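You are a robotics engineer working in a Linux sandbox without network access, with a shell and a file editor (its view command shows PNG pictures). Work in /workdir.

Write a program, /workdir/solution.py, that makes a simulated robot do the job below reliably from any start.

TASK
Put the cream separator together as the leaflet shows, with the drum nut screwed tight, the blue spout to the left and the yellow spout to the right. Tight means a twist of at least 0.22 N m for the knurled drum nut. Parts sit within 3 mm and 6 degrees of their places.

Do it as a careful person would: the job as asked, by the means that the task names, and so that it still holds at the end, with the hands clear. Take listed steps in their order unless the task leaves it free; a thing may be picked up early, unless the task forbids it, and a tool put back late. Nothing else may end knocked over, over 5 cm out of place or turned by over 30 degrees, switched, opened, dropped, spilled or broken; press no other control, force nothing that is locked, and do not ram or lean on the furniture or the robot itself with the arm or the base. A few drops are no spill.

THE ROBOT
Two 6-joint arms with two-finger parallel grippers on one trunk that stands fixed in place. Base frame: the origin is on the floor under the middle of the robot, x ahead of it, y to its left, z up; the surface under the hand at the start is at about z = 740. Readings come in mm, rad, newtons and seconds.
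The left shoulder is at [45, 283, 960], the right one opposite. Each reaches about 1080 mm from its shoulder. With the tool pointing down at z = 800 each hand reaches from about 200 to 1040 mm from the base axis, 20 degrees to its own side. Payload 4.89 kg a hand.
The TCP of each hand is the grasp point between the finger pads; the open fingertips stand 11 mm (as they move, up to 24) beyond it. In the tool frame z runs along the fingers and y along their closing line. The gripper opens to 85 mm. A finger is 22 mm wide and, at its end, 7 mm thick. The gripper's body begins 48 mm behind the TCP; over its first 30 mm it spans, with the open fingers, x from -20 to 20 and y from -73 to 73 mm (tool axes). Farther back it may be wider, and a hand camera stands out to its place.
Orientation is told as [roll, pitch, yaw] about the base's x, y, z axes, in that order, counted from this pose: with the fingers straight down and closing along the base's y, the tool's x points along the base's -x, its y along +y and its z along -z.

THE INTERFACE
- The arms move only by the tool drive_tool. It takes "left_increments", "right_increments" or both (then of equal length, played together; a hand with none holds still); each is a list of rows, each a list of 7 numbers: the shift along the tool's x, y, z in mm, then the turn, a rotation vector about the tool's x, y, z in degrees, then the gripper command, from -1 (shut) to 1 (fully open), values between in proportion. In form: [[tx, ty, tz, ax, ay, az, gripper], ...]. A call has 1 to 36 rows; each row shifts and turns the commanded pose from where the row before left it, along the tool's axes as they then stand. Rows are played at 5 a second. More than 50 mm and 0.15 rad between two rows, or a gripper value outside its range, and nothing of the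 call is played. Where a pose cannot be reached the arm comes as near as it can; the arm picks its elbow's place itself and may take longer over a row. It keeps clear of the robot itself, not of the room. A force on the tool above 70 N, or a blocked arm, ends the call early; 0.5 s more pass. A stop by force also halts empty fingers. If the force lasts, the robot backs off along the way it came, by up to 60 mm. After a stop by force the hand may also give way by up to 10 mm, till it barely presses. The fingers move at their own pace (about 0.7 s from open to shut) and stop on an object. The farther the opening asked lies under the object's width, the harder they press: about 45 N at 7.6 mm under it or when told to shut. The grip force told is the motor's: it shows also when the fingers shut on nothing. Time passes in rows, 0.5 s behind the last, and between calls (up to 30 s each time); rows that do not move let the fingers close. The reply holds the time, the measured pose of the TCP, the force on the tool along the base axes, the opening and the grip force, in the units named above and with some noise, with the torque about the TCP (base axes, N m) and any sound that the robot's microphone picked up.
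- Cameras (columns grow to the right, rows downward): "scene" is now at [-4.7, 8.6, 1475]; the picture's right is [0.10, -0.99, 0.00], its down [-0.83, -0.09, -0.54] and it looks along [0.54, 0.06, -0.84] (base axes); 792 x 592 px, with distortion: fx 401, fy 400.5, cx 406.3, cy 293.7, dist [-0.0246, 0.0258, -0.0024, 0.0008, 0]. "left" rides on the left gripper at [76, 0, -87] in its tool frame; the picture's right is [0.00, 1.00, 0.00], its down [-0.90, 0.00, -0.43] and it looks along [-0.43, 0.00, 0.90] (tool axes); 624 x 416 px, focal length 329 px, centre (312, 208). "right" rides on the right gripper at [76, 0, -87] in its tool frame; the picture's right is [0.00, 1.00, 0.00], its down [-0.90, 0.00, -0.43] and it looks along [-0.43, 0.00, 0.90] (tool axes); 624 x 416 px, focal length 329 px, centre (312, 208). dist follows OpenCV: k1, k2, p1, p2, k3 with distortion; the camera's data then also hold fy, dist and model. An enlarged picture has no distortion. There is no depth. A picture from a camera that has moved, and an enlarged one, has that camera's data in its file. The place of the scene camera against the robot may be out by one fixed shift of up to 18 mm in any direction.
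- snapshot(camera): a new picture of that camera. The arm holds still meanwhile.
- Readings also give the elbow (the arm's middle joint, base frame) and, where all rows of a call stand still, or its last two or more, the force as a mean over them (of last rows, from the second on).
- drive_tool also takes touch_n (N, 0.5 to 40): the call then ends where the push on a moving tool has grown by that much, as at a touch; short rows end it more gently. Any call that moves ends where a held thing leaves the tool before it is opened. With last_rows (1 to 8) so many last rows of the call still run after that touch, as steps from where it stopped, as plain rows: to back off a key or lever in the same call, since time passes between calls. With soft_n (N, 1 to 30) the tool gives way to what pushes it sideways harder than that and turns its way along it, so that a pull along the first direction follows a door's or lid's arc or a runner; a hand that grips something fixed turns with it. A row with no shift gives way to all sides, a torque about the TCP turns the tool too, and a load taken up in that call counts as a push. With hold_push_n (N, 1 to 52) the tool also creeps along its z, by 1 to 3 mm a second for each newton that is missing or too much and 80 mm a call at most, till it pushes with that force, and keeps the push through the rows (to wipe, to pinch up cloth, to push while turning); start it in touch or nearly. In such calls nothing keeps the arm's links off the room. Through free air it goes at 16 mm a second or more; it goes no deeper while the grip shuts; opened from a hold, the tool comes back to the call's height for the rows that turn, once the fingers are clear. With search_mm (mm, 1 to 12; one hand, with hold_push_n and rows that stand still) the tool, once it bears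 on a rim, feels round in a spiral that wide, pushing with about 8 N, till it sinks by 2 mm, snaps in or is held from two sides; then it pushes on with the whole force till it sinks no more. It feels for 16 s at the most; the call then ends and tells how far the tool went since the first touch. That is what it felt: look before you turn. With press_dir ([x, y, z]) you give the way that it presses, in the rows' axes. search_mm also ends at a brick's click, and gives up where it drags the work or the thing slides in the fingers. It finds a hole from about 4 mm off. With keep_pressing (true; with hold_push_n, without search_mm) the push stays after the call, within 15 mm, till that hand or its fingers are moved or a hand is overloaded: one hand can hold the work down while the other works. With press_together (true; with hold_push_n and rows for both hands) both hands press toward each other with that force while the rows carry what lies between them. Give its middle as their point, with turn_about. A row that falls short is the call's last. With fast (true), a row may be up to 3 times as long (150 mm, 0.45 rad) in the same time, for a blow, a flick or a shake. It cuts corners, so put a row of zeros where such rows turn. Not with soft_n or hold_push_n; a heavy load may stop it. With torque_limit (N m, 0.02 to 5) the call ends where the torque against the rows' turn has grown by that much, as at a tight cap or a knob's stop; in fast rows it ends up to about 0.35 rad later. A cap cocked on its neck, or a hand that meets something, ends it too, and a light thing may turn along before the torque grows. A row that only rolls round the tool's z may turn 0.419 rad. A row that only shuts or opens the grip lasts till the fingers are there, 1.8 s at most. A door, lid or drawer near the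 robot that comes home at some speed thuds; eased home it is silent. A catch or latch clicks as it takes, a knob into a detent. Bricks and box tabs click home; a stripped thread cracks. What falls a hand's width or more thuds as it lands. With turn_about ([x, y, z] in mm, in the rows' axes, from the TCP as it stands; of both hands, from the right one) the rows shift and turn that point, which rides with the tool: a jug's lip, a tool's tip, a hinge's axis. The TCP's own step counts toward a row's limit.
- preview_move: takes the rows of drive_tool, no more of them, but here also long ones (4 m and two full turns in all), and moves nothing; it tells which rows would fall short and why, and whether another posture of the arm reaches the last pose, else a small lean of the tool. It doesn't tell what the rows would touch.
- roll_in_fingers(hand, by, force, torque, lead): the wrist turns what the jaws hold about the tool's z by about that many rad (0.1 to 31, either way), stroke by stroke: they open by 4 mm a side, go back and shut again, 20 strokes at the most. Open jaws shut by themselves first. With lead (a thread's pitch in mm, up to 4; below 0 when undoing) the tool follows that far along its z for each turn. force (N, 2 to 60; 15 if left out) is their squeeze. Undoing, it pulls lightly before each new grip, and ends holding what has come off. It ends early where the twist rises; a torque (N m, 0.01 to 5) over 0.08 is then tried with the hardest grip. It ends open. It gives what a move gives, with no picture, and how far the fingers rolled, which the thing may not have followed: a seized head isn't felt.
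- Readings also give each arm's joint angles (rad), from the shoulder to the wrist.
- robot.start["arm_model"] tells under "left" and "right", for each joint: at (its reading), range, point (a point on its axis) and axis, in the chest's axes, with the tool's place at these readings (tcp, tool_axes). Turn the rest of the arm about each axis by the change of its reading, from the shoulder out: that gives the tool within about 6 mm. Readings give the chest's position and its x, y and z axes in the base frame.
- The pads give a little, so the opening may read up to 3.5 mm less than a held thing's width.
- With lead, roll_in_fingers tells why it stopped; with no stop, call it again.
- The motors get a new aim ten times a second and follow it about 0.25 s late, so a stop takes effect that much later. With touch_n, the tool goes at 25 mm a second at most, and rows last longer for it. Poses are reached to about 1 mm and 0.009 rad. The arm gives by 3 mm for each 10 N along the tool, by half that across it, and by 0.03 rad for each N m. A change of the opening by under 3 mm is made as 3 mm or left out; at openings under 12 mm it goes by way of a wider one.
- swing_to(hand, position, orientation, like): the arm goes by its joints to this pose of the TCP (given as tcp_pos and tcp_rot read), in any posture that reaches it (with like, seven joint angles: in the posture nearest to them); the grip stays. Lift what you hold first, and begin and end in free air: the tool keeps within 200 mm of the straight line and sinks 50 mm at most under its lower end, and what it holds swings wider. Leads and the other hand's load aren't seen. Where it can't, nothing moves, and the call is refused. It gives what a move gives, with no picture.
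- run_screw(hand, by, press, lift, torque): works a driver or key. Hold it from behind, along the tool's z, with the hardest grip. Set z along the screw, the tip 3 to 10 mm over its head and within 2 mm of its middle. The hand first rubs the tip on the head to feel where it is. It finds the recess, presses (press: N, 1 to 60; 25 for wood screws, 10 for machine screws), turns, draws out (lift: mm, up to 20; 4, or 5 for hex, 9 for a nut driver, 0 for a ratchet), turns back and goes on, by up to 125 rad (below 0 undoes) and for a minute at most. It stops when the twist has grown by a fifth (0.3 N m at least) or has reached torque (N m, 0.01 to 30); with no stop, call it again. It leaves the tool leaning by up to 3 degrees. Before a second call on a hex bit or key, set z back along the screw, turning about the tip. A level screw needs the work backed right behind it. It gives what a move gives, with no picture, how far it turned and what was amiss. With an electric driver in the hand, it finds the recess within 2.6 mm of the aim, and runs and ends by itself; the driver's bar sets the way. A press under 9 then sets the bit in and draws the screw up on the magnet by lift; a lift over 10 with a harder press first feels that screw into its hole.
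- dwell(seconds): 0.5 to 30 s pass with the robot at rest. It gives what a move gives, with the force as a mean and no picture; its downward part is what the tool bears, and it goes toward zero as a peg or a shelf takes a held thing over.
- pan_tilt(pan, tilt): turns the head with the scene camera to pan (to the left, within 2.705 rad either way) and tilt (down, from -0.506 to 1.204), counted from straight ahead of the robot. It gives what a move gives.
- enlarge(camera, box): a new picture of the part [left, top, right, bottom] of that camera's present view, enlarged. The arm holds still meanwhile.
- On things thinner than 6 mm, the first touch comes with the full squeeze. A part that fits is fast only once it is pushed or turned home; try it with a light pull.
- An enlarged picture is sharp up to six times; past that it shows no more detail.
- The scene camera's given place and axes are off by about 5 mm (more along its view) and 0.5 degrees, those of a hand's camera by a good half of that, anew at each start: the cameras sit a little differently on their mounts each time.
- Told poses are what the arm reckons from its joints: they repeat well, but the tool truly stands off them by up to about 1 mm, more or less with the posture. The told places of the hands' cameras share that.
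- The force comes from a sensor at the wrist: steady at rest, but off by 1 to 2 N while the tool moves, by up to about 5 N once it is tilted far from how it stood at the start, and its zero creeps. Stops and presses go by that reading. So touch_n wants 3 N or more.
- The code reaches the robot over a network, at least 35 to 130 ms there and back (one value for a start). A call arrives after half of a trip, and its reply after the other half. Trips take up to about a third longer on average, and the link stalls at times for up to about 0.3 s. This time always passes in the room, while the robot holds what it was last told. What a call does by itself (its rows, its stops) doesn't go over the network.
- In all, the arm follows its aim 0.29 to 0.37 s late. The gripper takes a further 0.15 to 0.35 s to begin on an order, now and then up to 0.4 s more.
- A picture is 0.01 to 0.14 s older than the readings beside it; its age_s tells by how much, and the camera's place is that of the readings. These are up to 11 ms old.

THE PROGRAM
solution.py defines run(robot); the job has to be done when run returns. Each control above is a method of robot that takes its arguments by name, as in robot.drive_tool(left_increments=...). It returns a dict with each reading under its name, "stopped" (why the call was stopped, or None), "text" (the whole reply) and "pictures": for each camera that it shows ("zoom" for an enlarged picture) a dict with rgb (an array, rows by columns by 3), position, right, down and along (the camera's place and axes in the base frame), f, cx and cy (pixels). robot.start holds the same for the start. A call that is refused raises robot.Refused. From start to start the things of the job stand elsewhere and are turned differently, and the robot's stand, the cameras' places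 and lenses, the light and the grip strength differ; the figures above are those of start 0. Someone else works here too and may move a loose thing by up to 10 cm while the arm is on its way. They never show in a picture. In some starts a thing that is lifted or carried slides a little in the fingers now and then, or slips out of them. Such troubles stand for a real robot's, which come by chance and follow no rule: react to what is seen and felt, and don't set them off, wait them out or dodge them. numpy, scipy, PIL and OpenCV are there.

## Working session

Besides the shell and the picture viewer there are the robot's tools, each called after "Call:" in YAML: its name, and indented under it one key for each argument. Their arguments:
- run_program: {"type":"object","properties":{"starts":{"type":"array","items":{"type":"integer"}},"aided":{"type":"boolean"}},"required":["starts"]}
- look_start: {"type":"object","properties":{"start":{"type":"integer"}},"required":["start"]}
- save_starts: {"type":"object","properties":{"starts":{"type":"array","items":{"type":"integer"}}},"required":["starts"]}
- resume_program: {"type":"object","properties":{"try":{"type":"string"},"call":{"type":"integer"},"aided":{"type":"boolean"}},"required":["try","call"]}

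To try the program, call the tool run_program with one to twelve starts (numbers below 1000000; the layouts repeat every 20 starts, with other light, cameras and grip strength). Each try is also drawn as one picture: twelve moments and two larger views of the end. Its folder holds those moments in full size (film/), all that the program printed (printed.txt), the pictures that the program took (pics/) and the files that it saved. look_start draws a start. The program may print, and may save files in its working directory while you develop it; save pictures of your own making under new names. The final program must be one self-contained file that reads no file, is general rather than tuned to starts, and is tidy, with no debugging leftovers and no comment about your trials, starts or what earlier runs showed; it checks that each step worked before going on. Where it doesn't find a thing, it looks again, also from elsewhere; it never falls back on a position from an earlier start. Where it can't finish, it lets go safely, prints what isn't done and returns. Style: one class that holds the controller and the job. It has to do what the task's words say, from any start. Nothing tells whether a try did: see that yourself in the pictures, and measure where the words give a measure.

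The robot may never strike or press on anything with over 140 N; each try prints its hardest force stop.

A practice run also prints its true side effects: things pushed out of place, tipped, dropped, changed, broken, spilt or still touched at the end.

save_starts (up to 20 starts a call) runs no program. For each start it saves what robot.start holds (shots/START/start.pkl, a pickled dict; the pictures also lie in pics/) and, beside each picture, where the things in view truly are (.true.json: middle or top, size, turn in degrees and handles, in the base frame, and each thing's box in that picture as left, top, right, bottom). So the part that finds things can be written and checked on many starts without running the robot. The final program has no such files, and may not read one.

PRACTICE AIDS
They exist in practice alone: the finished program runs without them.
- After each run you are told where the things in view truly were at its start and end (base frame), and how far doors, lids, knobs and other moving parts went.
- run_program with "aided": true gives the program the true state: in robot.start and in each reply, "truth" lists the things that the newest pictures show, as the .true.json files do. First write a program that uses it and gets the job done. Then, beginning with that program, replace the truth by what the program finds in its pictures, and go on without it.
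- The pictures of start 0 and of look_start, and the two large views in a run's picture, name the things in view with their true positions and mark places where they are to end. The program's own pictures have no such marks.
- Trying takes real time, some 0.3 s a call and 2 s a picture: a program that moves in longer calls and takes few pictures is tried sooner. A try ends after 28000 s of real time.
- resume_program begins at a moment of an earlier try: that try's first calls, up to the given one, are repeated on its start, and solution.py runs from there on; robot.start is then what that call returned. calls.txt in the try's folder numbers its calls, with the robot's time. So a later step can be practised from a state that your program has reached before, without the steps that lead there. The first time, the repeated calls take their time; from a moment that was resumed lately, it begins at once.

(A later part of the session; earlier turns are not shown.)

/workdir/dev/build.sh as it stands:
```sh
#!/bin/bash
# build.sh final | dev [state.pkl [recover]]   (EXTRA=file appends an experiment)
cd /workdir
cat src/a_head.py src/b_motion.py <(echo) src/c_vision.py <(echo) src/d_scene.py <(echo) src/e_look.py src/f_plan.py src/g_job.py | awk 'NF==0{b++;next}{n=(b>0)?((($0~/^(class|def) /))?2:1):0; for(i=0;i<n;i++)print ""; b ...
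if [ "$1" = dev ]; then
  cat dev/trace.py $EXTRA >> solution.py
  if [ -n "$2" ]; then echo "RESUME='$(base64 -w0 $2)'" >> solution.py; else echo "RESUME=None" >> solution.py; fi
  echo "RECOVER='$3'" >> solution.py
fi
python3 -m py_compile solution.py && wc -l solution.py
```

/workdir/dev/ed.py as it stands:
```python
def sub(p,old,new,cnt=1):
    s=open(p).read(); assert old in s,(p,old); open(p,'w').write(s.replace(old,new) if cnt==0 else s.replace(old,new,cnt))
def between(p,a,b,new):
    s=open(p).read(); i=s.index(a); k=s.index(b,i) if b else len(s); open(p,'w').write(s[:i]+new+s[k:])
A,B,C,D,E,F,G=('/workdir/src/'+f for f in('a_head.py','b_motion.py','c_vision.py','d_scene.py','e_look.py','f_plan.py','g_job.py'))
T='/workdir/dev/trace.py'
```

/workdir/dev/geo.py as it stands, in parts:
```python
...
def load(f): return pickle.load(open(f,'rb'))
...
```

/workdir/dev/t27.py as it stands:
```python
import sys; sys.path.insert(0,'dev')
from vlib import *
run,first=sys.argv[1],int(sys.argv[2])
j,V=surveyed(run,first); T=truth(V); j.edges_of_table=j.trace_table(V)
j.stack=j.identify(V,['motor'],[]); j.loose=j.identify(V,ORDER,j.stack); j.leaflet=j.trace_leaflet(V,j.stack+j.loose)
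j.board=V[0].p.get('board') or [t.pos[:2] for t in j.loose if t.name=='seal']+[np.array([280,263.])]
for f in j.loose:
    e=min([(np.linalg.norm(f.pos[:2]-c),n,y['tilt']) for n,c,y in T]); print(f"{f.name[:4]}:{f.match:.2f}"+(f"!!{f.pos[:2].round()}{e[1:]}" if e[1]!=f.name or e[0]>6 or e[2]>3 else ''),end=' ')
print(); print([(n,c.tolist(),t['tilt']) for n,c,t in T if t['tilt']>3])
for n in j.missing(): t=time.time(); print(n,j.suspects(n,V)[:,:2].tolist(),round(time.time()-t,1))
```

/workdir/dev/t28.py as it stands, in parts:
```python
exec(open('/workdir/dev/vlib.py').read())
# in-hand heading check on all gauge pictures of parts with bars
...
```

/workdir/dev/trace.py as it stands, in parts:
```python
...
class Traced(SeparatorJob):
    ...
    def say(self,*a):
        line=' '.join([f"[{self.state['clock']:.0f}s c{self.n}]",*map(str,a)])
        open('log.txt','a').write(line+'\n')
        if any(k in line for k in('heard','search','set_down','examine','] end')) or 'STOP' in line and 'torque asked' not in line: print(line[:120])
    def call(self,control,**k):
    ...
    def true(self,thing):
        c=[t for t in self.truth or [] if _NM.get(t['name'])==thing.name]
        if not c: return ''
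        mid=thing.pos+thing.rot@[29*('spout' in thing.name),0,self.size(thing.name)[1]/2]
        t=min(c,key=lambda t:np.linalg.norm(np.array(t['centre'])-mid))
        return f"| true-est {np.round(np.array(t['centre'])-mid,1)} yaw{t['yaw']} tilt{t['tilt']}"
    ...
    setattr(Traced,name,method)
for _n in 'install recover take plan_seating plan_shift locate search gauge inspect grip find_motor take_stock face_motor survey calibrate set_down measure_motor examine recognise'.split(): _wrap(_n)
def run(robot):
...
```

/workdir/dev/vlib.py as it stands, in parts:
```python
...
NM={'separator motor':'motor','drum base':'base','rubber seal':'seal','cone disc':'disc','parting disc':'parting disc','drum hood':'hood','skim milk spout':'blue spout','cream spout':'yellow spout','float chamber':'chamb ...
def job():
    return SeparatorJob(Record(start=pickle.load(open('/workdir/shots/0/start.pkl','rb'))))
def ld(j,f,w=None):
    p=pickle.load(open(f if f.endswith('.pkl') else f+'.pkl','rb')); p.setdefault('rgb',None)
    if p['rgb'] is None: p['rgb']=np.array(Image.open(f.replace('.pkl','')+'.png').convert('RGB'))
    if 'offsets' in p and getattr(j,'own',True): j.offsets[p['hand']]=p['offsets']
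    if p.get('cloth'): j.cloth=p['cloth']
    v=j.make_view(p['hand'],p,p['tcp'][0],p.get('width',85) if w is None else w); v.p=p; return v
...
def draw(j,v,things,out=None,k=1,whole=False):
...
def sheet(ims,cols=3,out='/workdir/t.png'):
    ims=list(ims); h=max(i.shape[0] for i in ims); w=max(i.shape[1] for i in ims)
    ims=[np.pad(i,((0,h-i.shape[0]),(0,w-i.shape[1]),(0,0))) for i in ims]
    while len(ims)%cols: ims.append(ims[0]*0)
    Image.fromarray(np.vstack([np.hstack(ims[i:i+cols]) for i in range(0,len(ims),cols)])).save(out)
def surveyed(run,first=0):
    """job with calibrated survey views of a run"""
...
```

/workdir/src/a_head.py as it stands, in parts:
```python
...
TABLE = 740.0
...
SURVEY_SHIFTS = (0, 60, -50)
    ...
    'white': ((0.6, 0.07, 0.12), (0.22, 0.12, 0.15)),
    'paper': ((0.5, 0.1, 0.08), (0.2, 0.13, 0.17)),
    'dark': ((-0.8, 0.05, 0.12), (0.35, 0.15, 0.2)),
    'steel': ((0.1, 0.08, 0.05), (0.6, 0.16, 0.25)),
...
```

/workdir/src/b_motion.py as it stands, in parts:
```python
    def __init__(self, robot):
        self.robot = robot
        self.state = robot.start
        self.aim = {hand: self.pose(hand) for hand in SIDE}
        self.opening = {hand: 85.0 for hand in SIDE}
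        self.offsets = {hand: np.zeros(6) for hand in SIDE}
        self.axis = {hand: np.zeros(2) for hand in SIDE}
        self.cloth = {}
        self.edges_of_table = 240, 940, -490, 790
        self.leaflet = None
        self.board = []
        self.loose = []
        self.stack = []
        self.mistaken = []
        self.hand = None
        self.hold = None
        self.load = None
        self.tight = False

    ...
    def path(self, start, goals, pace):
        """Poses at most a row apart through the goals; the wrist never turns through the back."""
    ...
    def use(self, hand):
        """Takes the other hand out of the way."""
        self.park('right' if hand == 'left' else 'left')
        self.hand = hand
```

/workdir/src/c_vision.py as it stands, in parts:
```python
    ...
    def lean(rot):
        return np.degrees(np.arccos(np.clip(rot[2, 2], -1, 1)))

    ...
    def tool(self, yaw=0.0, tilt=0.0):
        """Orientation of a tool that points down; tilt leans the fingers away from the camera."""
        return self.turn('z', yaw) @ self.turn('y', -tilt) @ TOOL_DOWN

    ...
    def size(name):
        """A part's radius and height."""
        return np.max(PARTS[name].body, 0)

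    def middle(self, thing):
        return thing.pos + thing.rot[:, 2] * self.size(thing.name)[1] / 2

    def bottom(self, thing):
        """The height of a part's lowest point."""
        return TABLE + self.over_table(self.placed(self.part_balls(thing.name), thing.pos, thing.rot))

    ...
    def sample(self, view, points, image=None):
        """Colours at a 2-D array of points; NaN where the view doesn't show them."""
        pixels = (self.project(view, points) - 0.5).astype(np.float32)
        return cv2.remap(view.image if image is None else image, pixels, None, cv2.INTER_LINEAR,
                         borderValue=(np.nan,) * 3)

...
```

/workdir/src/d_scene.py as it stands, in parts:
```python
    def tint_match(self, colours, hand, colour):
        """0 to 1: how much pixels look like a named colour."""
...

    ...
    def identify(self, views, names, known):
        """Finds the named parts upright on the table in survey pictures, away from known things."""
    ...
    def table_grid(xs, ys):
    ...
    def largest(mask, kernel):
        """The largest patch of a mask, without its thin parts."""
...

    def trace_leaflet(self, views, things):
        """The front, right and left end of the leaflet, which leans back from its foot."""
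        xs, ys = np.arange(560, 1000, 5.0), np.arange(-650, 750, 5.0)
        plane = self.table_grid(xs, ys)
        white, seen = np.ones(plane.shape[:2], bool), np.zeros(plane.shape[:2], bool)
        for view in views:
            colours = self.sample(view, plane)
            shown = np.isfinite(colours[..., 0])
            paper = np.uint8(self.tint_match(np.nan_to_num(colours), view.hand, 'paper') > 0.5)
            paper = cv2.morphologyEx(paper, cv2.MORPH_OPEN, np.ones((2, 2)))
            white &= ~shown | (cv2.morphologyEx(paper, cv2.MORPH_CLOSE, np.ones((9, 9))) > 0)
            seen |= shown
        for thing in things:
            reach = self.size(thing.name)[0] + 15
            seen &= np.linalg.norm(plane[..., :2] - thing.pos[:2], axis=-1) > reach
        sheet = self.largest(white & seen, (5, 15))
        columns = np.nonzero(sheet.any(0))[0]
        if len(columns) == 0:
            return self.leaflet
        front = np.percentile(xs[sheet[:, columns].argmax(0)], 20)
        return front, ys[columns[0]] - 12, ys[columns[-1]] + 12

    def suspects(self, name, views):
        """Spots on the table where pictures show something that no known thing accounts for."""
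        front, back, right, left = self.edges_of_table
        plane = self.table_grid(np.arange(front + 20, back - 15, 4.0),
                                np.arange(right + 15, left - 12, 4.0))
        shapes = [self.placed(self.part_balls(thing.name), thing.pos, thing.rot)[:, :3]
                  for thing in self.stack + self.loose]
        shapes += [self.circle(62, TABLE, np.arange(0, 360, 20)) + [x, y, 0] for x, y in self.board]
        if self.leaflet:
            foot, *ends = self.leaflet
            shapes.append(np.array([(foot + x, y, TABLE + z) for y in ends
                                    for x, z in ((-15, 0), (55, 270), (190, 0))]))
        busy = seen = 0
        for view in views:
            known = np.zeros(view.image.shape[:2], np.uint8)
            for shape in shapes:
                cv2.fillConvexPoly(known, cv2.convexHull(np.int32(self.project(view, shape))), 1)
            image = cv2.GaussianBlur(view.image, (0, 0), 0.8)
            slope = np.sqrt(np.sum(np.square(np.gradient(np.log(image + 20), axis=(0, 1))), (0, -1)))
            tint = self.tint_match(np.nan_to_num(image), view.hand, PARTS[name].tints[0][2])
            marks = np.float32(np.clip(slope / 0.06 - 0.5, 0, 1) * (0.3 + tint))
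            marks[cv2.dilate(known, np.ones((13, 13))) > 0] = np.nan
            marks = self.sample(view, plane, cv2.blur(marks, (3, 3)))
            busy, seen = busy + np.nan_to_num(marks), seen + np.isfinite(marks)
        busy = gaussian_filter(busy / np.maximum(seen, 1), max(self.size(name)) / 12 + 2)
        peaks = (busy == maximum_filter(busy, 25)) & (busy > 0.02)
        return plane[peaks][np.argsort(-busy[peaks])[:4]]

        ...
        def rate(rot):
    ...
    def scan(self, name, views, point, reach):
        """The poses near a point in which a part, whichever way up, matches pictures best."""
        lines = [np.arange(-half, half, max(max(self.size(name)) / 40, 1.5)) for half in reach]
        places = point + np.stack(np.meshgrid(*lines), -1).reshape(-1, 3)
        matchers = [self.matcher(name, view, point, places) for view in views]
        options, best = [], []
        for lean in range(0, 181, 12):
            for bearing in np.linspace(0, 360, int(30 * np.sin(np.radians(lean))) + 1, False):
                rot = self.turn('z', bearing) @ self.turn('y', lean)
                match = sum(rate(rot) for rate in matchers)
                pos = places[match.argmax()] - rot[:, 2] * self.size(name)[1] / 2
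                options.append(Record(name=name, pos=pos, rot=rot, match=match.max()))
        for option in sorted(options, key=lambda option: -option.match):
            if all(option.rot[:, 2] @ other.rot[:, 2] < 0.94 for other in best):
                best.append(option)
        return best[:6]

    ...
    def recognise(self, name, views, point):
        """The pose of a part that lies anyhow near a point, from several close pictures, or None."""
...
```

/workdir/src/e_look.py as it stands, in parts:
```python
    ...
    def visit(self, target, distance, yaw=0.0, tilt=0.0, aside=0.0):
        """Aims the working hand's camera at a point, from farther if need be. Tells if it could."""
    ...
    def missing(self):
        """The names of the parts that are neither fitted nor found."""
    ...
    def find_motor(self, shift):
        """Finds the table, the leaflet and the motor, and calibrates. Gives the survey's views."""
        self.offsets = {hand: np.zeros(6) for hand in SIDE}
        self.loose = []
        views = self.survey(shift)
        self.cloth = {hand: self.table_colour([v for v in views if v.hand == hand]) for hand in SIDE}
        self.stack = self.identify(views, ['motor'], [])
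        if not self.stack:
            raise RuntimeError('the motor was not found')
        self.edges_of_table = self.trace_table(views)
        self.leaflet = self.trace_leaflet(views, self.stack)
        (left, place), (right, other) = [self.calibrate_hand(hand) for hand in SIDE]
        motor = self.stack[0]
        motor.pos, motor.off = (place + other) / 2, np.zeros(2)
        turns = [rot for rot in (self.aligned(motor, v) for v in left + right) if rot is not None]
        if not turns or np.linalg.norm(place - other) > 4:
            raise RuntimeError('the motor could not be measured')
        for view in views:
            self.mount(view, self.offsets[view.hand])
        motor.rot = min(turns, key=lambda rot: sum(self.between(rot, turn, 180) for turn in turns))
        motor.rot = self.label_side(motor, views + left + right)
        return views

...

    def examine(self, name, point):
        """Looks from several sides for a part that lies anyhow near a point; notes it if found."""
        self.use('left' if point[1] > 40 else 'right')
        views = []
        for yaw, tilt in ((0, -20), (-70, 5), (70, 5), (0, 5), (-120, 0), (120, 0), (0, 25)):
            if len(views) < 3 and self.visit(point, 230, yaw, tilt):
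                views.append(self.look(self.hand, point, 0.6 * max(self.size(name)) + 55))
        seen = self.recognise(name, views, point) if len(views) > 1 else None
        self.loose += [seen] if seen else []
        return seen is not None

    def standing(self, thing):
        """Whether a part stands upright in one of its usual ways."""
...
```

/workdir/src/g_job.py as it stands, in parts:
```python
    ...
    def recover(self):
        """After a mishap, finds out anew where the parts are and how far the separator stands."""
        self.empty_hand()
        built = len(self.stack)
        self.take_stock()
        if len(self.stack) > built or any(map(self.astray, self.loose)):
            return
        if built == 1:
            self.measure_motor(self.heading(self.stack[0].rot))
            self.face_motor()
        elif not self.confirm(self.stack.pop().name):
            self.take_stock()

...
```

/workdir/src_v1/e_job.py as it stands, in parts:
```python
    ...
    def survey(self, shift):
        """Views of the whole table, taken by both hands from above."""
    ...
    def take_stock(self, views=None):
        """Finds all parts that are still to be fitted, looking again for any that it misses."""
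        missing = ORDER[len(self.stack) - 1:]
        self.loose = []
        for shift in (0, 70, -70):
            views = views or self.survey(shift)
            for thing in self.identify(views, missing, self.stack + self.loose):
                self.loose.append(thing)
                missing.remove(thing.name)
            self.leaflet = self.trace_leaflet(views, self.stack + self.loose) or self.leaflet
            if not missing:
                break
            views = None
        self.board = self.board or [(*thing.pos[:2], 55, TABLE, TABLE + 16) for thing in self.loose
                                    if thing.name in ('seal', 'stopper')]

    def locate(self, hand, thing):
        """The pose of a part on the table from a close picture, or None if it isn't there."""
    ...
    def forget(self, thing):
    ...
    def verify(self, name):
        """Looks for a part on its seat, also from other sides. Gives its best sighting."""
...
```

View /workdir/runs/025_start0/film.png

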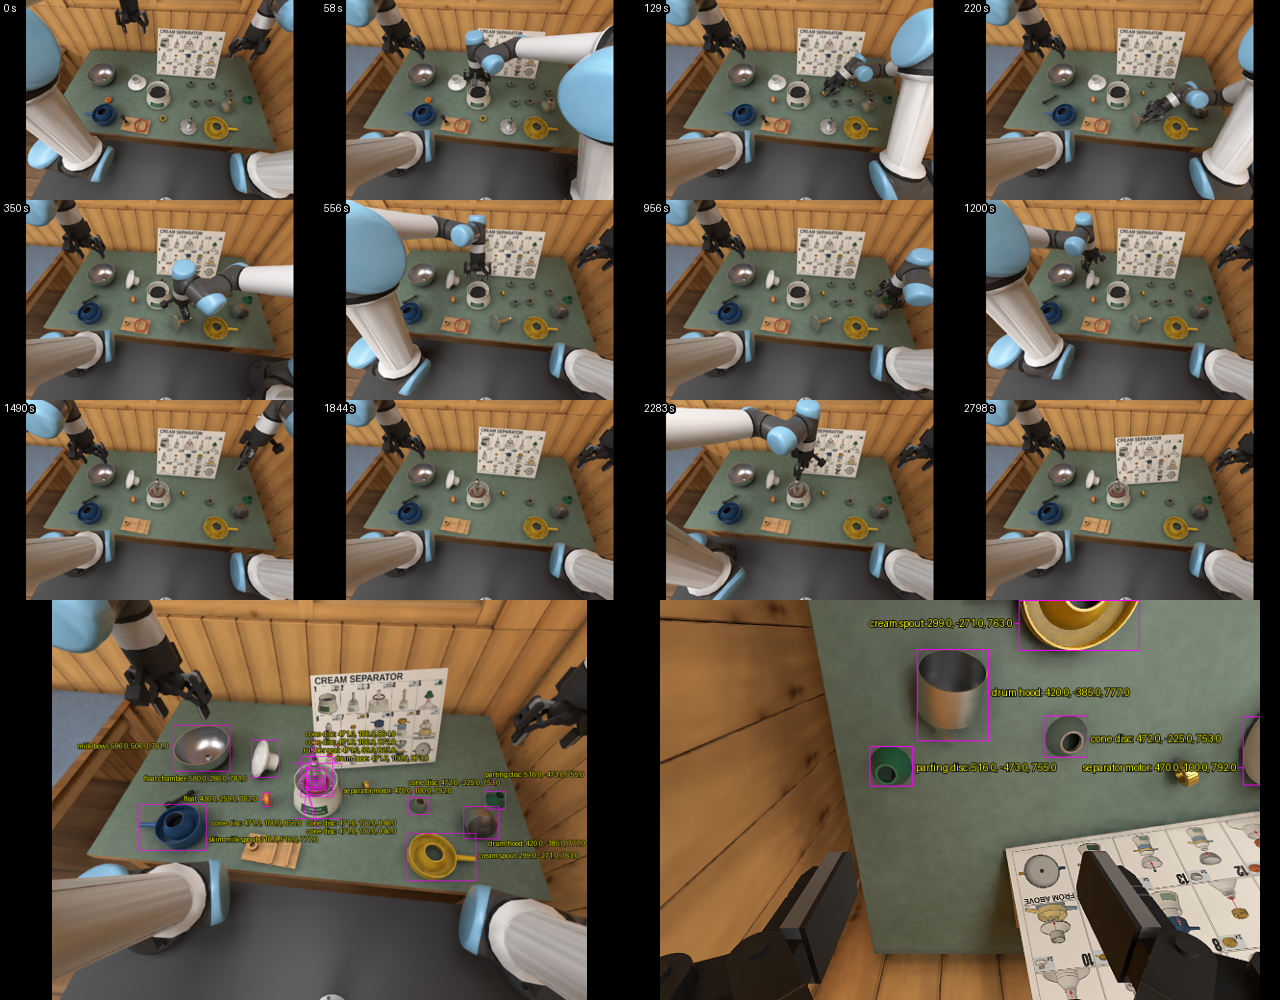

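```bash
cd /workdir && grep -n 'c65[5-9]\]\|c6[6-9][0-9]\]\|c7[0-9][0-9]\]' runs/025_start0/log.txt | grep -v '  examine' | cut -c1-330; python3 - <<'E'
import pickle,glob,numpy as np
np.set_printoptions(suppress=True,precision=1,linewidth=170)
for f in sorted(glob.glob('/workdir/runs/025_start0/v2[5-6]*.pkl'))[:16]:
    p=pickle.load(open(f,'rb')); R=p['tcp'][1]
    print(f[-28:],p['hand'],p['tcp'][0],'yaw%.0f'%np.degrees(np.arctan2(-R[0,1],R[1,1])),R[:,2],'leaf',np.array(p['leaflet']),'table',np.array(p['table']))
E
```

```text
144:[1453s c655]   inspect [disc, 0.11] -> <disc [471.8 100.  859.1] h0.0 l0.3 m0.63> | true-est [-0.7 -0.1 -0.6] yaw-49.0 tilt0 v211_inspect_disc 
145:[1453s c655] ===== install disc
146:[1453s c655]   plan_seating [<disc [ 472.5 -226.2  740. ] h0.0 l0.0 m1.31>] -> None right 
147:[1453s c655]   plan_shift [<disc [ 472.5 -226.2  740. ] h0.0 l0.0 m1.31>] -> None right 
148:[1453s c656]   plan_shift [<stopper [ 502.5 -244.2  746. ] h0.0 l0.0 m0.73>] -> <way yaw-0 lean0 hold t0 w22 usual out0> right 
149:[1460s c658]   locate  -> None  v212_locate_stopper 
150:[1474s c670]   recognise [stopper, <views>, [ 502.5 -244.2  795.8]] -> None  v216_examine_stopper cpu13.9
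152:[1525s c693]   recognise [hood, <views>, [598.  298.  767.1]] -> None  v227_examine_hood cpu11.2
154:[1552s c703]   recognise [hood, <views>, [ 438.  -402.   767.1]] -> None  v230_examine_hood cpu13.0
156:[1576s c712]   recognise [hood, <views>, [ 746.  -282.   767.1]] -> None  v233_examine_hood cpu11.2
158:[1602s c721]   recognise [hood, <views>, [522.  -54.  767.1]] -> None  v236_examine_hood cpu13.3
160:[1631s c731]   recognise [hood, <views>, [470.5 100.3 960.1]] -> None  v239_examine_hood cpu13.2
162:[1658s c740]   recognise [hood, <views>, [470.5 100.3 885.1]] -> None  v242_examine_hood cpu12.4
164:[1684s c749]   recognise [chamber, <views>, [598.  306.  783.4]] -> <chamber [572.9 310.5 798.2] h113.7 l123.7 m0.67> | true-est [ 0.1  0.4 -0. ] yaw36.0 tilt124 v245_examine_chamber cpu15.4
166:[1717s c759]   recognise [float, <views>, [522.  -58.  755.4]] -> None  v248_examine_float cpu7.9
168:[1736s c768]   recognise [float, <views>, [ 750.  -282.   755.4]] -> None  v251_examine_float cpu8.2
170:[1761s c778]   recognise [float, <views>, [442.  258.  755.4]] -> <float [439.4 247.6 761.8] h-165.9 l89.9 m1.02> | true-est [-0.4 -0.2  0.2] yaw-165.0 tilt90 v254_examine_float cpu7.3
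172:[1790s c794]    STOP stopped in row 16 (right hand): the force on the tool passed its limit at 70 N (the readings are from after the stop); the commanded pose is now the m
173:[1790s c794] examine RAISED RuntimeError('stopped in row 16 (right hand): the force on the tool passed its limit at 70 N (the readings are from after the stop); the commanded pose is now the measured one')
174:[1790s c794] ===== recover 
tart0/v250_examine_float.pkl right [ 696.5 -281.9  908.3] yaw-0 [ 0.1 -0.  -1. ] leaf [ 690. -247.  137.] table [ 210.  925. -545.  745.]
tart0/v251_examine_float.pkl right [ 778.9 -332.2  948.2] yaw120 [-0. -0. -1.] leaf [ 690. -247.  137.] table [ 210.  925. -545.  745.]
tart0/v252_examine_float.pkl left [462.  258.4 877.2] yaw0 [-0.3 -0.  -0.9] leaf [ 690. -247.  137.] table [ 210.  925. -545.  745.]
tart0/v253_examine_float.pkl left [430.4 288.9 874.1] yaw-70 [ 0.  -0.1 -1. ] leaf [ 690. -247.  137.] table [ 210.  925. -545.  745.]
tart0/v254_examine_float.pkl left [430.7 226.3 874.1] yaw70 [ 0.   0.1 -1. ] leaf [ 690. -247.  137.] table [ 210.  925. -545.  745.]
/025_start0/v255_survey_.pkl left [ 399.8  539.8 1069.6] yaw0 [-0.3 -0.  -0.9] leaf [ 690. -247.  137.] table [ 210.  925. -545.  745.]
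/025_start0/v256_survey_.pkl right [ 400.1    0.5 1069.4] yaw-0 [-0.3  0.  -0.9] leaf [ 690. -247.  137.] table [ 210.  925. -545.  745.]
/025_start0/v257_survey_.pkl left [ 659.6  540.  1070.4] yaw0 [-0.3  0.  -0.9] leaf [ 690. -247.  137.] table [ 210.  925. -545.  745.]
/025_start0/v258_survey_.pkl right [ 660.4   -0.2 1070.7] yaw-0 [-0.3  0.  -0.9] leaf [ 690. -247.  137.] table [ 210.  925. -545.  745.]
/025_start0/v259_survey_.pkl left [ 659.7  280.2 1070.9] yaw0 [-0.3  0.  -0.9] leaf [ 690. -247.  137.] table [ 210.  925. -545.  745.]
/025_start0/v260_survey_.pkl right [ 660.4 -258.8 1070. ] yaw-0 [-0.3  0.  -0.9] leaf [ 690. -247.  137.] table [ 210.  925. -545.  745.]
/025_start0/v261_survey_.pkl left [ 399.6  280.8 1070.3] yaw0 [-0.3  0.  -0.9] leaf [ 690. -247.  137.] table [ 210.  925. -545.  745.]
/025_start0/v262_survey_.pkl right [ 400.2 -259.7 1070.9] yaw-0 [-0.3  0.  -0.9] leaf [ 690. -247.  137.] table [ 210.  925. -545.  745.]
/025_start0/v263_survey_.pkl left [ 430.   480.2 1070.2] yaw0 [-0.3 -0.  -0.9] leaf [ 690. -192.  197.] table [ 210.  925. -545.  745.]
/025_start0/v264_survey_.pkl right [ 431.7  -57.4 1069.7] yaw-0 [-0.3 -0.  -0.9] leaf [ 690. -192.  197.] table [ 210.  925. -545.  745.]
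/025_start0/v265_survey_.pkl left [ 689.7  479.7 1068.8] yaw0 [-0.3 -0.  -0.9] leaf [ 690. -192.  197.] table [ 210.  925. -545.  745.]
```

```bash
cd /workdir && ls runs/025_start0 | grep 'survey.*png' | tr '\n' ' ' | sed 's/_survey_.png//g'; cat > dev/t31.py <<'E'
exec(open('/workdir/dev/vlib.py').read())
ims=[]
for n in sys.argv[2:]:
    f=glob.glob(f'/workdir/runs/{sys.argv[1]}/v{n}_*.pkl')[0]
    j=job(); v=ld(j,f); im=v.p['rgb'].copy()
    cv2.putText(im,n+' '+str(v.tool[0].round()),(5,20),0,.6,(255,0,255),2); ims.append(im)
    print(n,[ (t['name'],t['centre'],t['size'],t['yaw'],t['tilt']) for t in v.p['truth'] or [] if 'leaf' in t['name']])
sheet(ims,2)
E
python3 dev/t31.py 025_start0 222 260 268 314
```

```text
v065 v066 v067 v068 v069 v070 v071 v072 v106 v107 v108 v109 v110 v111 v112 v113 v132 v133 v134 v135 v136 v137 v138 v139 v153 v154 v155 v156 v157 v158 v159 v160 v217 v218 v219 v220 v221 v222 v223 v224 v255 v256 v257 v258 v259 v260 v261 v262 v263 v264 v265 v266 v267 v268 v269 v270 v301 v302 v303 v304 v305 v306 v307 v308 v309 v310 v311 v312 v313 v314 v315 v316 v347 v348 v349 v350 v351 v352 v353 v354 v355 v356 v357 v358 v359 v360 v361 v362 v396 v397 v398 v399 v400 v401 v402 v403 222 []
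260 []
268 []
314 []
```

View /workdir/t.png

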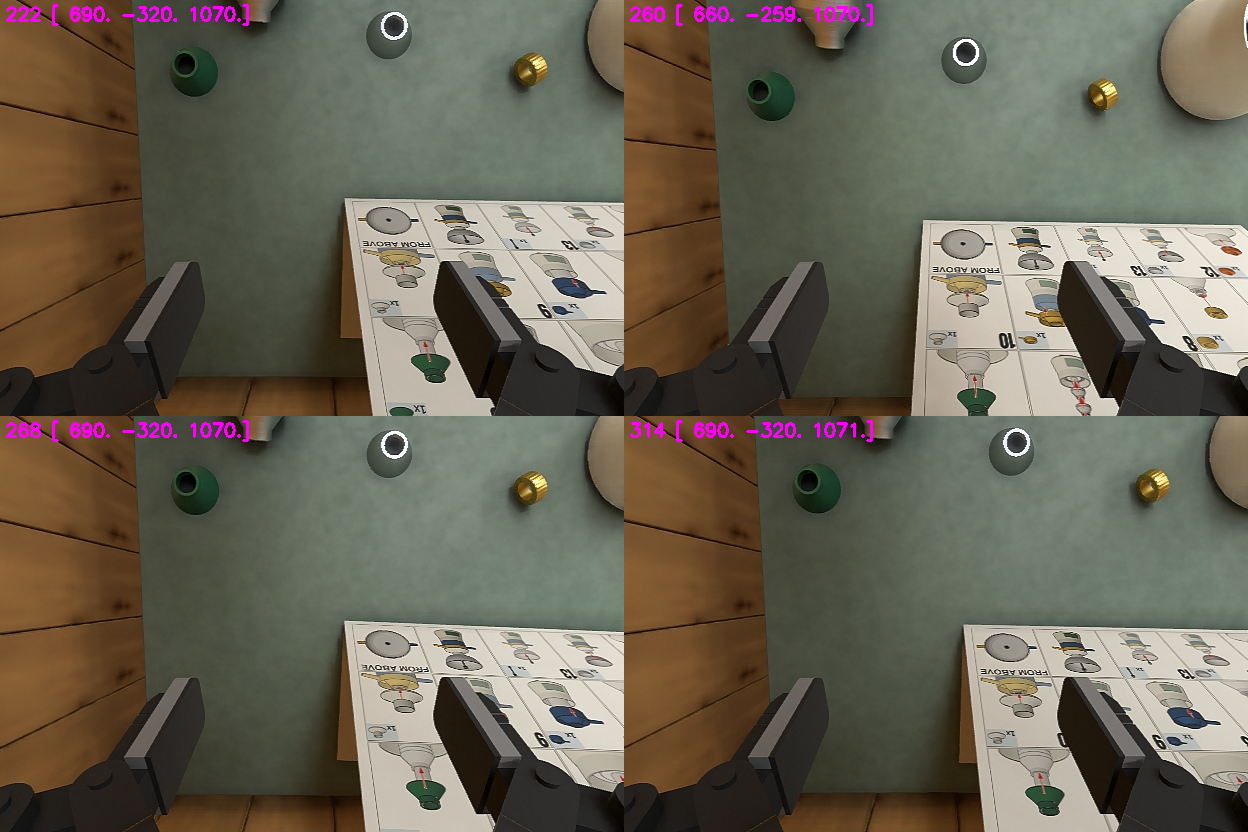

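```bash
cd /workdir && cat > dev/t32.py <<'E'
exec(open('/workdir/dev/vlib.py').read())
run=sys.argv[1]; ims=[]
for first in map(int,sys.argv[2:]):
    j,V=surveyed(run,first); j.cloth=V[0].p['cloth'] or j.cloth
    print(j.trace_leaflet(V,[]))
    xs, ys = np.arange(560, 1000, 2.5), np.arange(-450, 350, 2.5)
    plane=j.table_grid(xs,ys)
    for v in V[2:6]:
        c=j.sample(v,plane); im=np.nan_to_num(c).astype(np.uint8)
        m=j.tint_match(np.nan_to_num(c),v.hand,'paper')>.5
        im[m]=im[m]*[1,.6,1]; ims.append(im)
sheet(ims,4)
E
python3 dev/t32.py 025_start0 32 40
```

```text
(np.float64(690.0), np.float64(-247.0), np.float64(137.0))
(np.float64(690.0), np.float64(-192.0), np.float64(197.0))
```

View /workdir/t.png

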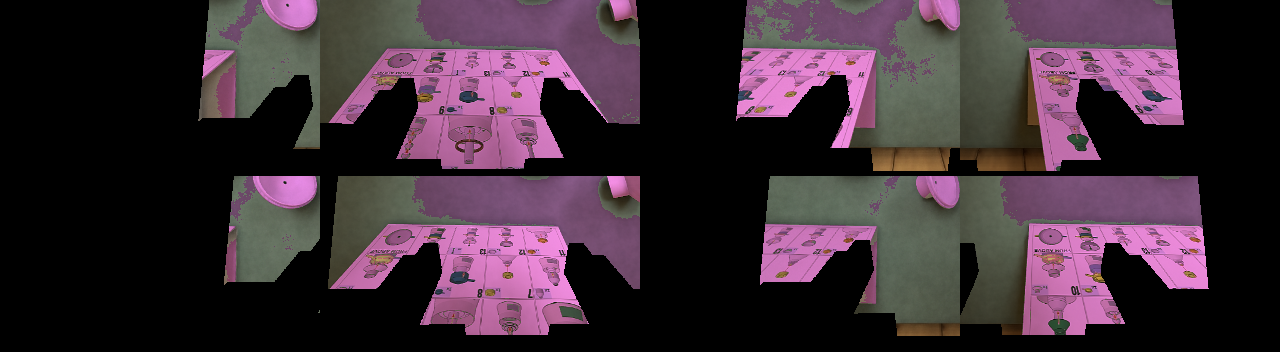

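```bash
cd /workdir && ls shots | wc -l; ls shots/3 shots/3/pics; python3 - <<'E'
import json,glob
for s in range(20):
    for f in glob.glob(f'/workdir/shots/{s}/**/*scene*.true.json',recursive=True):
        d=json.load(open(f)); d=d if isinstance(d,list) else d.get('things',d)
        print(s,[{k:v for k,v in t.items() if k in('centre','middle','size','yaw','turn')} for t in d if 'leaf' in t['name']],len(d))
E
cat dev/t25.py; cat dev/t23.py
```

```text
20
shots/3:
pics
start.pkl

shots/3/pics:
000_left.json
000_left.png
000_left.true.json
000_right.json
000_right.png
000_right.true.json
000_scene.json
000_scene.png
000_scene.true.json
0 [] 16
1 [] 16
2 [] 16
3 [] 16
4 [] 16
5 [] 16
6 [] 16
7 [] 16
8 [] 16
9 [] 16
10 [] 16
11 [] 16
12 [] 16
13 [] 16
14 [] 16
15 [] 16
16 [] 16
17 [] 16
18 [] 16
19 [] 16
import sys; sys.path.insert(0,'dev')
from vlib import *
import re
run=sys.argv[1]; j=job(); ims=[]
fs=sorted(glob.glob(f'runs/{run}/v*_examine_*.pkl'))
pts=[np.array(m.split(),float) for m in re.findall(r'recognise \[[a-z ]+, <views>, \[([^\]]+)\]',open(f'runs/{run}/log.txt').read())]
for k,point in enumerate(pts):
    if len(sys.argv)>2 and str(k) not in sys.argv[2:]: continue
    V=[ld(j,f) for f in fs[3*k:3*k+3]]; name=fs[3*k].split('examine_')[1][:-4].replace('-',' '); t=time.time()
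    s=j.recognise(name,V,point); a=s.rot[:,2]
    print(k,name,j.middle(s),f'lean {j.lean(s.rot):.1f} bearing {np.degrees(np.arctan2(a[1],a[0])):.1f} bottom {j.bottom(s):.1f} m {s.match:.2f} like',[round(float(j.likeness(name,v,s.pos,s.rot)),1) for v in V],f'{time.time()-t:.0f}s',[(x['centre'],x['tilt']) for x in V[0].p['truth'] or [] if NM.get(x['name'])==name and x['tilt']>3])
    for v in V:
        im=draw(j,v,[s],whole=True); u=j.project(v,j.middle(s)).astype(int).clip([156,130],[468,286]); ims.append(im[u[1]-130:u[1]+130,u[0]-156:u[0]+156])
sheet(ims,6)
import sys; sys.path.insert(0,'dev')
from vlib import *
for run in sys.argv[1:]:
    j,V=surveyed(run); T=truth(V); t0=time.time()
    m=j.identify(V,['motor'],[]); F=j.identify(V,ORDER,m)
    print(run,len(F),f'{time.time()-t0:.0f}s',j.trace_table(V),j.trace_leaflet(V,F+m))
    for f in F:
        e=min([(np.linalg.norm(f.pos[:2]-c),n) for n,c,y in T]); print(f"{f.name[:4]}:{f.match:.2f}"+(f"!!{f.pos[:2].round()}{e[1]}" if e[1]!=f.name or e[0]>6 else ''),end=' ')
    print()
```

```bash
cd /workdir && python3 - <<'E'
import sys; sys.path.insert(0,'dev')
from ed import *
between(D,"    def trace_leaflet","    def suspects",'''    def trace_leaflet(self, views):
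        """The front, right and left end of the leaflet: its foot is a long, sharp step to white."""
        xs, ys = np.arange(600, 880, 2.0), np.arange(-650, 750, 5.0)
        plane = self.table_grid(xs, ys)
        light = np.log([self.sample(view, plane).mean(-1) + 5 for view in views])
        steps = light[:, 4:] - light[:, :-4]
        step = np.nansum(steps, 0) / np.maximum(np.isfinite(steps).sum(0), 1)
        rows, columns = np.nonzero(self.largest(maximum_filter(step, (3, 1)) > 0.25, (1, 15)))
        if len(rows) == 0 or np.ptp(ys[columns]) < 300:
            return self.leaflet
        return xs[rows.min()] + 5, ys[columns.min()] - 8, ys[columns.max()] + 8

''')
sub(E,"self.trace_leaflet(views, self.stack)","self.trace_leaflet(views)")
sub(E,"self.trace_leaflet(views, self.stack + self.loose)","self.trace_leaflet(views)")
sub(A,"    'paper': ((0.5, 0.1, 0.08), (0.2, 0.13, 0.17)),\n","")
E
cat > dev/t32.py <<'E'
exec(open('/workdir/dev/vlib.py').read())
ims=[]
for d in sorted(glob.glob('/workdir/runs/0*')):
    run=os.path.basename(d); n=len(glob.glob(d+'/v*survey*.pkl'))//8
    for k in range(n):
        try: j,V=surveyed(run,8*k)
        except Exception as e: print(run,k,e); continue
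        r=j.trace_leaflet(V); print(run,k,np.array(r),None if r is None else r[2]-r[1])
E
python3 dev/t32.py
```

```text
014_start0 0 [ 677. -288.  143.] 431.0
015_start0 0 [ 677. -283.  143.] 426.0
018_start0 0 [ 677. -288.  148.] 436.0
018_start2 0 [ 677. -388.   48.] 436.0
018_start7 0 [ 667. -483.  -37.] 446.0
019_start1 0 [ 661. -373.   68.] 441.0
019_start1 1 [ 661. -368.   58.] 426.0
019_start3 0 [ 651. -308.  123.] 431.0
019_start3 1 [ 651. -308.  123.] 431.0
019_start3 2 [ 651. -308.  123.] 431.0
019_start3 3 [ 651. -308.  123.] 431.0
019_start3 4 [ 651. -308.  123.] 431.0
019_start3 5 [ 651. -308.  123.] 431.0
019_start4 0 [ 767. -378.   73.] 451.0
019_start5 0 [ 739. -393.   53.] 446.0
019_start6 0 [ 701. -388.   48.] 436.0
019_start8 0 [ 719. -573. -137.] 436.0
019_start8 1 [ 719. -573. -137.] 436.0
019_start8 2 [ 717. -573. -137.] 436.0
019_start8 3 [ 719. -573. -137.] 436.0
019_start8 4 [ 719. -573. -137.] 436.0
019_start8 5 [ 719. -573. -137.] 436.0
021_start0 0 [ 677. -288.  143.] 431.0
021_start0 1 [ 677. -288.  143.] 431.0
021_start5 0 [ 739. -393.   53.] 446.0
021_start5 1 [ 739. -393.   63.] 456.0
022_start0 0 [ 675. -283.  143.] 426.0
022_start0 1 [ 677. -288.  153.] 441.0
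022_start5 0 [ 739. -393.   53.] 446.0
022_start5 1 [ 739. -393.   63.] 456.0
023_start0 0 [ 677. -283.  143.] 426.0
023_start0 1 [ 677. -283.  153.] 436.0
023_start0 2 [ 677. -288.  148.] 436.0
024_start1 0 [ 661. -368.   68.] 436.0
024_start1 1 [ 661. -368.   63.] 431.0
024_start1 2 [ 661. -368.   63.] 431.0
024_start3 0 [ 653. -308.  123.] 431.0
024_start3 1 [ 651. -308.  123.] 431.0
025_start0 0 [ 677. -283.  148.] 431.0
025_start0 1 [ 677. -288.  148.] 436.0
025_start0 2 [ 675. -283.  148.] 431.0
025_start0 3 [ 677. -283.  153.] 436.0
025_start0 4 [ 677. -283.  153.] 436.0
025_start0 5 [ 675. -283.  153.] 436.0
025_start0 6 [ 683. -288.  143.] 431.0
025_start0 7 [ 683. -288.  148.] 436.0
025_start0 8 [ 691. -288.  138.] 426.0
025_start0 9 [ 691. -303.  143.] 446.0
025_start0 10 [ 695. -293.  138.] 431.0
025_start0 11 [ 695. -293.  153.] 446.0
```

```bash
cd /workdir && sed -i 's/return xs\[rows.min()\] + 5,/return xs[rows.min()] + 10,/' src/d_scene.py && cat > dev/t25.py <<'E'
import sys; sys.path.insert(0,'dev')
from vlib import *
import re
run=sys.argv[1]; j=job(); ims=[]
log=open(f'runs/{run}/log.txt').read()
for name,pt,last in re.findall(r'recognise \[([a-z ]+), <views>, \[([^\]]+)\].* v(\d+)_examine',log):
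    if len(sys.argv)>2 and last not in sys.argv[2:]: continue
    point=np.array(pt.split(),float)
    V=[ld(j,f) for k in range(int(last)-2,int(last)+1) for f in glob.glob(f'runs/{run}/v{k:03d}_examine*.pkl')]; t=time.time()
    j.stack,j.loose=([Record(**t) for t in V[0].p[k]] for k in('stack','loose'))
    a=j.scan(name,V,point,(45,45,30)); print([(j.middle(s).round().tolist(),round(j.lean(s.rot)),round(s.match,2)) for s in a])
    s=j.recognise(name,V,point)
    if s is None: s=a[0]; print('NONE')
    a=s.rot[:,2]
    print(last,name,j.middle(s),f'lean {j.lean(s.rot):.1f} bearing {np.degrees(np.arctan2(a[1],a[0])):.1f} bottom {j.bottom(s):.1f} m {s.match:.2f}',f'{time.time()-t:.0f}s',[(x['centre'],x['tilt']) for x in V[0].p['truth'] or [] if NM.get(x['name'])==name and x['tilt']>3])
    for v in V:
        ims.append(cv2.resize(draw(j,v,[s],whole=True),None,fx=.66,fy=.66,interpolation=cv2.INTER_AREA))
sheet(ims,3)
E
python3 dev/t25.py 025_start0 081 119 145
```

```text
[([411.0, -408.0, 737.0], 156, np.float64(5.65)), ([398.0, -385.0, 753.0], 180, np.float64(4.99)), ([398.0, -401.0, 765.0], 132, np.float64(4.96)), ([418.0, -387.0, 778.0], 120, np.float64(4.88)), ([398.0, -401.0, 737.0], 156, np.float64(4.83)), ([418.0, -387.0, 739.0], 156, np.float64(4.62))]
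NONE
081 hood [ 411.4 -407.9  737.1] lean 156.0 bearing -55.4 bottom 688.7 m 5.65 23s [([420.0, -385.0, 777.0], 118)]
[([411.0, -409.0, 737.0], 156, np.float64(5.54)), ([395.0, -399.0, 737.0], 156, np.float64(4.97)), ([398.0, -402.0, 765.0], 132, np.float64(4.96)), ([400.0, -388.0, 760.0], 180, np.float64(4.96)), ([418.0, -388.0, 776.0], 120, np.float64(4.91)), ([418.0, -388.0, 737.0], 156, np.float64(4.51))]
NONE
119 hood [ 411.4 -408.5  737.1] lean 156.0 bearing -55.4 bottom 688.7 m 5.54 23s [([420.0, -385.0, 777.0], 118)]
[([418.0, -390.0, 778.0], 120, np.float64(6.25)), ([413.0, -408.0, 742.0], 156, np.float64(5.38)), ([395.0, -385.0, 753.0], 168, np.float64(4.98)), ([399.0, -401.0, 767.0], 132, np.float64(4.82)), ([399.0, -399.0, 737.0], 156, np.float64(4.71)), ([415.0, -392.0, 765.0], 36, np.float64(4.41))]
145 hood [ 420.41 -385.29  776.53] lean 117.9 bearing -6.7 bottom 740.0 m 0.88 22s [([420.0, -385.0, 777.0], 118)]
```

View /workdir/t.png

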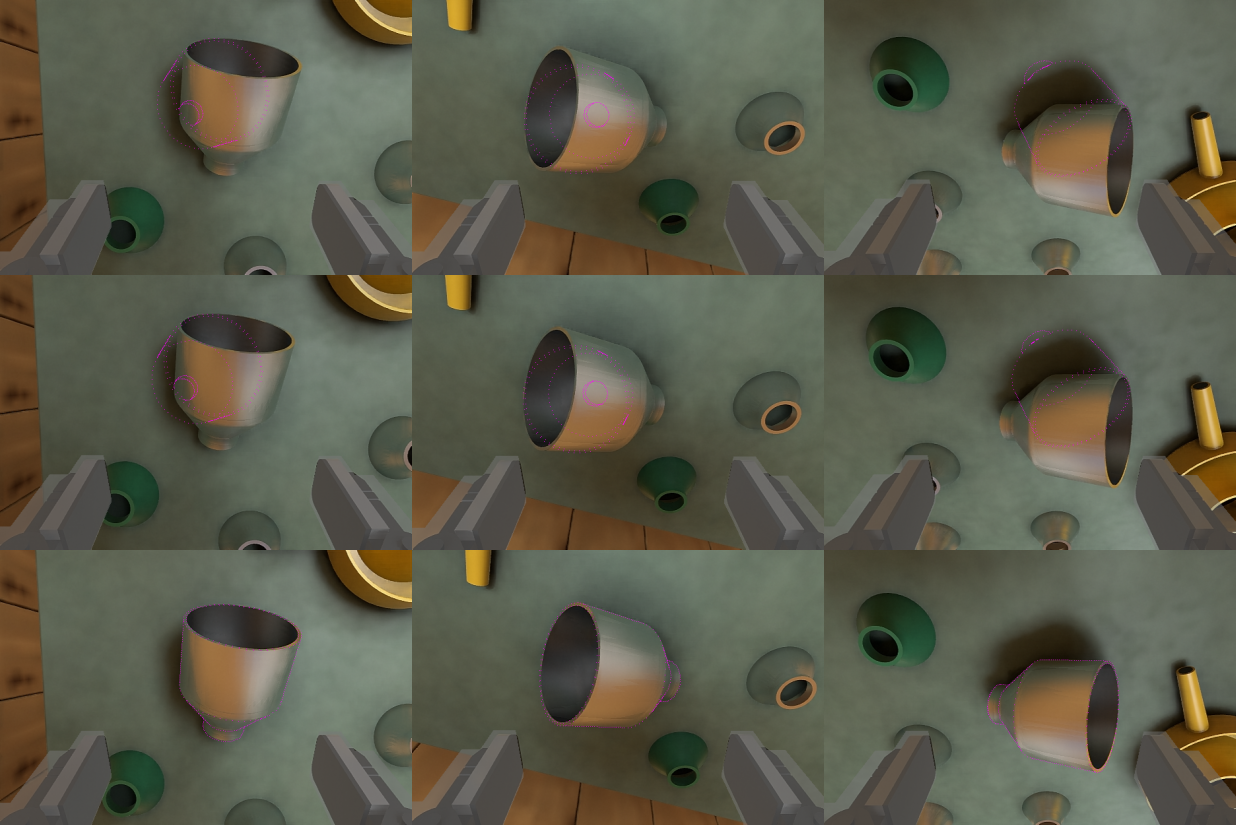

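```bash
cd /workdir && python3 - <<'E'
import sys; sys.path.insert(0,'dev')
from ed import *
sub(D,'''                match = sum(rate(rot) for rate in matchers)
                pos = places[match.argmax()] - rot[:, 2] * self.size(name)[1] / 2
                options.append(Record(name=name, pos=pos, rot=rot, match=match.max()))
''','''                option = Record(name=name, pos=-rot[:, 2] * self.size(name)[1] / 2, rot=rot)
                above = places[:, 2] + self.bottom(option) > TABLE - 4
                match = sum(rate(rot) for rate in matchers) * above
                option.pos, option.match = option.pos + places[match.argmax()], match.max()
                options.append(option)
''')
sub(E,'''        self.loose = []
        for shift in SURVEY_SHIFTS:
            views = views or self.survey(shift)
            self.loose += self.identify(views, self.missing(), self.stack + self.loose)
            self.leaflet = self.trace_leaflet(views)
''','''        self.loose = [thing for thing in self.loose if not self.standing(thing)]
        for shift in SURVEY_SHIFTS:
            views = views or self.survey(shift)
            self.leaflet = self.trace_leaflet(views)
            found = self.identify(views, self.missing(), self.stack + self.loose)
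            self.loose += found
            for thing in found:
                if thing.match < 1:
                    self.verify(thing)
''')
sub(E,'''    def examine(self, name, point):
        """Looks from several sides for a part that lies anyhow near a point; notes it if found."""
        self.use('left' if point[1] > 40 else 'right')
''','''    def verify(self, thing):
        """Takes a closer look at a doubtful find, and forgets it if it is not what it seemed."""
        self.hand = self.hand_for(thing.pos)
        if self.visit(self.middle(thing), 190) and not self.locate(thing):
            self.forget(thing)
            self.mistaken.append(thing)

    @staticmethod
    def hand_for(point):
        return 'left' if point[1] > 40 else 'right'

    def examine(self, name, point):
        """Looks from several sides for a part that lies anyhow near a point; notes it if found."""
        self.hand = self.hand_for(point)
''')
E
python3 dev/t25.py 025_start0 081 119 093 099 105 166 | grep -v '^\['; python3 dev/t23.py 018_start0 018_start2 018_start7 019_start4 019_start5 019_start6 019_start8 024_start1 024_start3 2>&1 | tail -3
```

```text
081 hood [ 420.47 -385.28  776.55] lean 117.7 bearing -6.6 bottom 740.0 m 0.77 22s [([420.0, -385.0, 777.0], 118)]
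093 nut [519.93 -54.76 758.54] lean 89.7 bearing -59.7 bottom 740.0 m 0.77 13s []
099 chamber [579.89 285.71 781.07] lean 123.7 bearing -74.4 bottom 740.0 m 0.66 25s [([580.0, 286.0, 781.0], 124)]
105 float [436.51 259.33 761.94] lean 89.5 bearing 104.4 bottom 740.0 m 0.92 14s [([436.0, 259.0, 762.0], 90)]
119 hood [ 420.39 -385.31  776.55] lean 117.8 bearing -6.6 bottom 740.0 m 0.79 23s [([420.0, -385.0, 777.0], 118)]
166 base [318.66 -55.65 768.16] lean 108.5 bearing -57.9 bottom 740.0 m 0.85 26s [([318.0, -56.0, 768.0], 108)]
    print(run,len(F),f'{time.time()-t0:.0f}s',j.trace_table(V),j.trace_leaflet(V,F+m))
                                                               ~~~~~~~~~~~~~~~^^^^^^^
TypeError: SeparatorJob.trace_leaflet() takes 2 positional arguments but 3 were given
```

```bash
cd /workdir && sed -i 's/j.trace_leaflet(V,F+m)/j.trace_leaflet(V)/' dev/t23.py dev/t27.py; python3 dev/t23.py 018_start0 018_start2 018_start7 019_start4 019_start5 019_start6 019_start8 024_start1 024_start3 2>&1 | grep -v np.float | sed 's/disc:1\.[23][0-9] //g'
```

```text
seal:1.38 blue:1.32 cham:1.28 yell:1.25 bowl:1.23 hood:1.21 floa:1.21 nut:1.14!![331.  57.]seal base:1.12 part:0.71 stop:1.16!![280. 263.]seal 
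seal:1.33 blue:1.30 cham:1.27 floa:1.27 nut:1.25!![402.  77.]float yell:1.24 part:1.22 bowl:1.16 base:1.13 hood:0.80 stop:1.13!![304. 212.]seal 
seal:1.39 yell:1.37 hood:1.36 blue:1.28 cham:1.27 bowl:1.18 base:1.17 floa:1.13 nut:1.13!![300. -56.]base part:0.96 stop:0.92!![303. 157.]seal 
seal:1.39 yell:1.34 blue:1.33 nut:1.29!![405. 109.]seal cham:1.28 hood:1.27 part:1.25 floa:1.16 bowl:1.16 base:1.11 stop:1.40!![379. 294.]seal 
seal:1.42 blue:1.36 yell:1.31 cham:1.28 bowl:1.27 floa:1.27 hood:1.22 part:1.19 nut:1.19!![359. 101.]seal base:1.15 stop:1.28!![339. 307.]seal 
seal:1.37 blue:1.31 yell:1.28 cham:1.23 bowl:1.22 floa:1.20 base:1.18 nut:1.18!![338.  62.]seal part:1.10 hood:0.88 stop:1.10!![290. 247.]seal 
seal:1.38 blue:1.33 hood:1.31 cham:1.28 floa:1.23 base:1.22 bowl:1.21 part:1.20 nut:1.18!![334. -24.]seal yell:1.06 disc:0.94 stop:1.11!![336. 186.]seal 
seal:1.40 blue:1.33 yell:1.33 cham:1.30 floa:1.29 bowl:1.24 nut:1.20!![341.  51.]base base:1.19 part:1.08 hood:1.08 stop:1.26!![280. 251.]seal 
seal:1.40 yell:1.36 blue:1.35 cham:1.31 floa:1.27 base:1.22 bowl:1.19 nut:1.17!![377.  74.]motor part:1.07 hood:0.94 stop:1.09!![299. 270.]seal 
```

```bash
cd /workdir && python3 - <<'E'
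import sys; sys.path.insert(0,'dev')
from ed import *
sub(G,'''        built = len(self.stack)
        self.take_stock()
''','''        built, self.mistaken = len(self.stack), []
        self.take_stock()
''')
sub(T,"if any(k in line for k in('heard','search','set_down','examine','] end'))","if any(k in line for k in('heard','  search','set_down','] end'))")
sub(T,"measure_motor examine recognise'","measure_motor examine recognise verify'")
E
dev/build.sh dev runs/025_start0/state_c0655.pkl recover
```

```text
1766 solution.py
```

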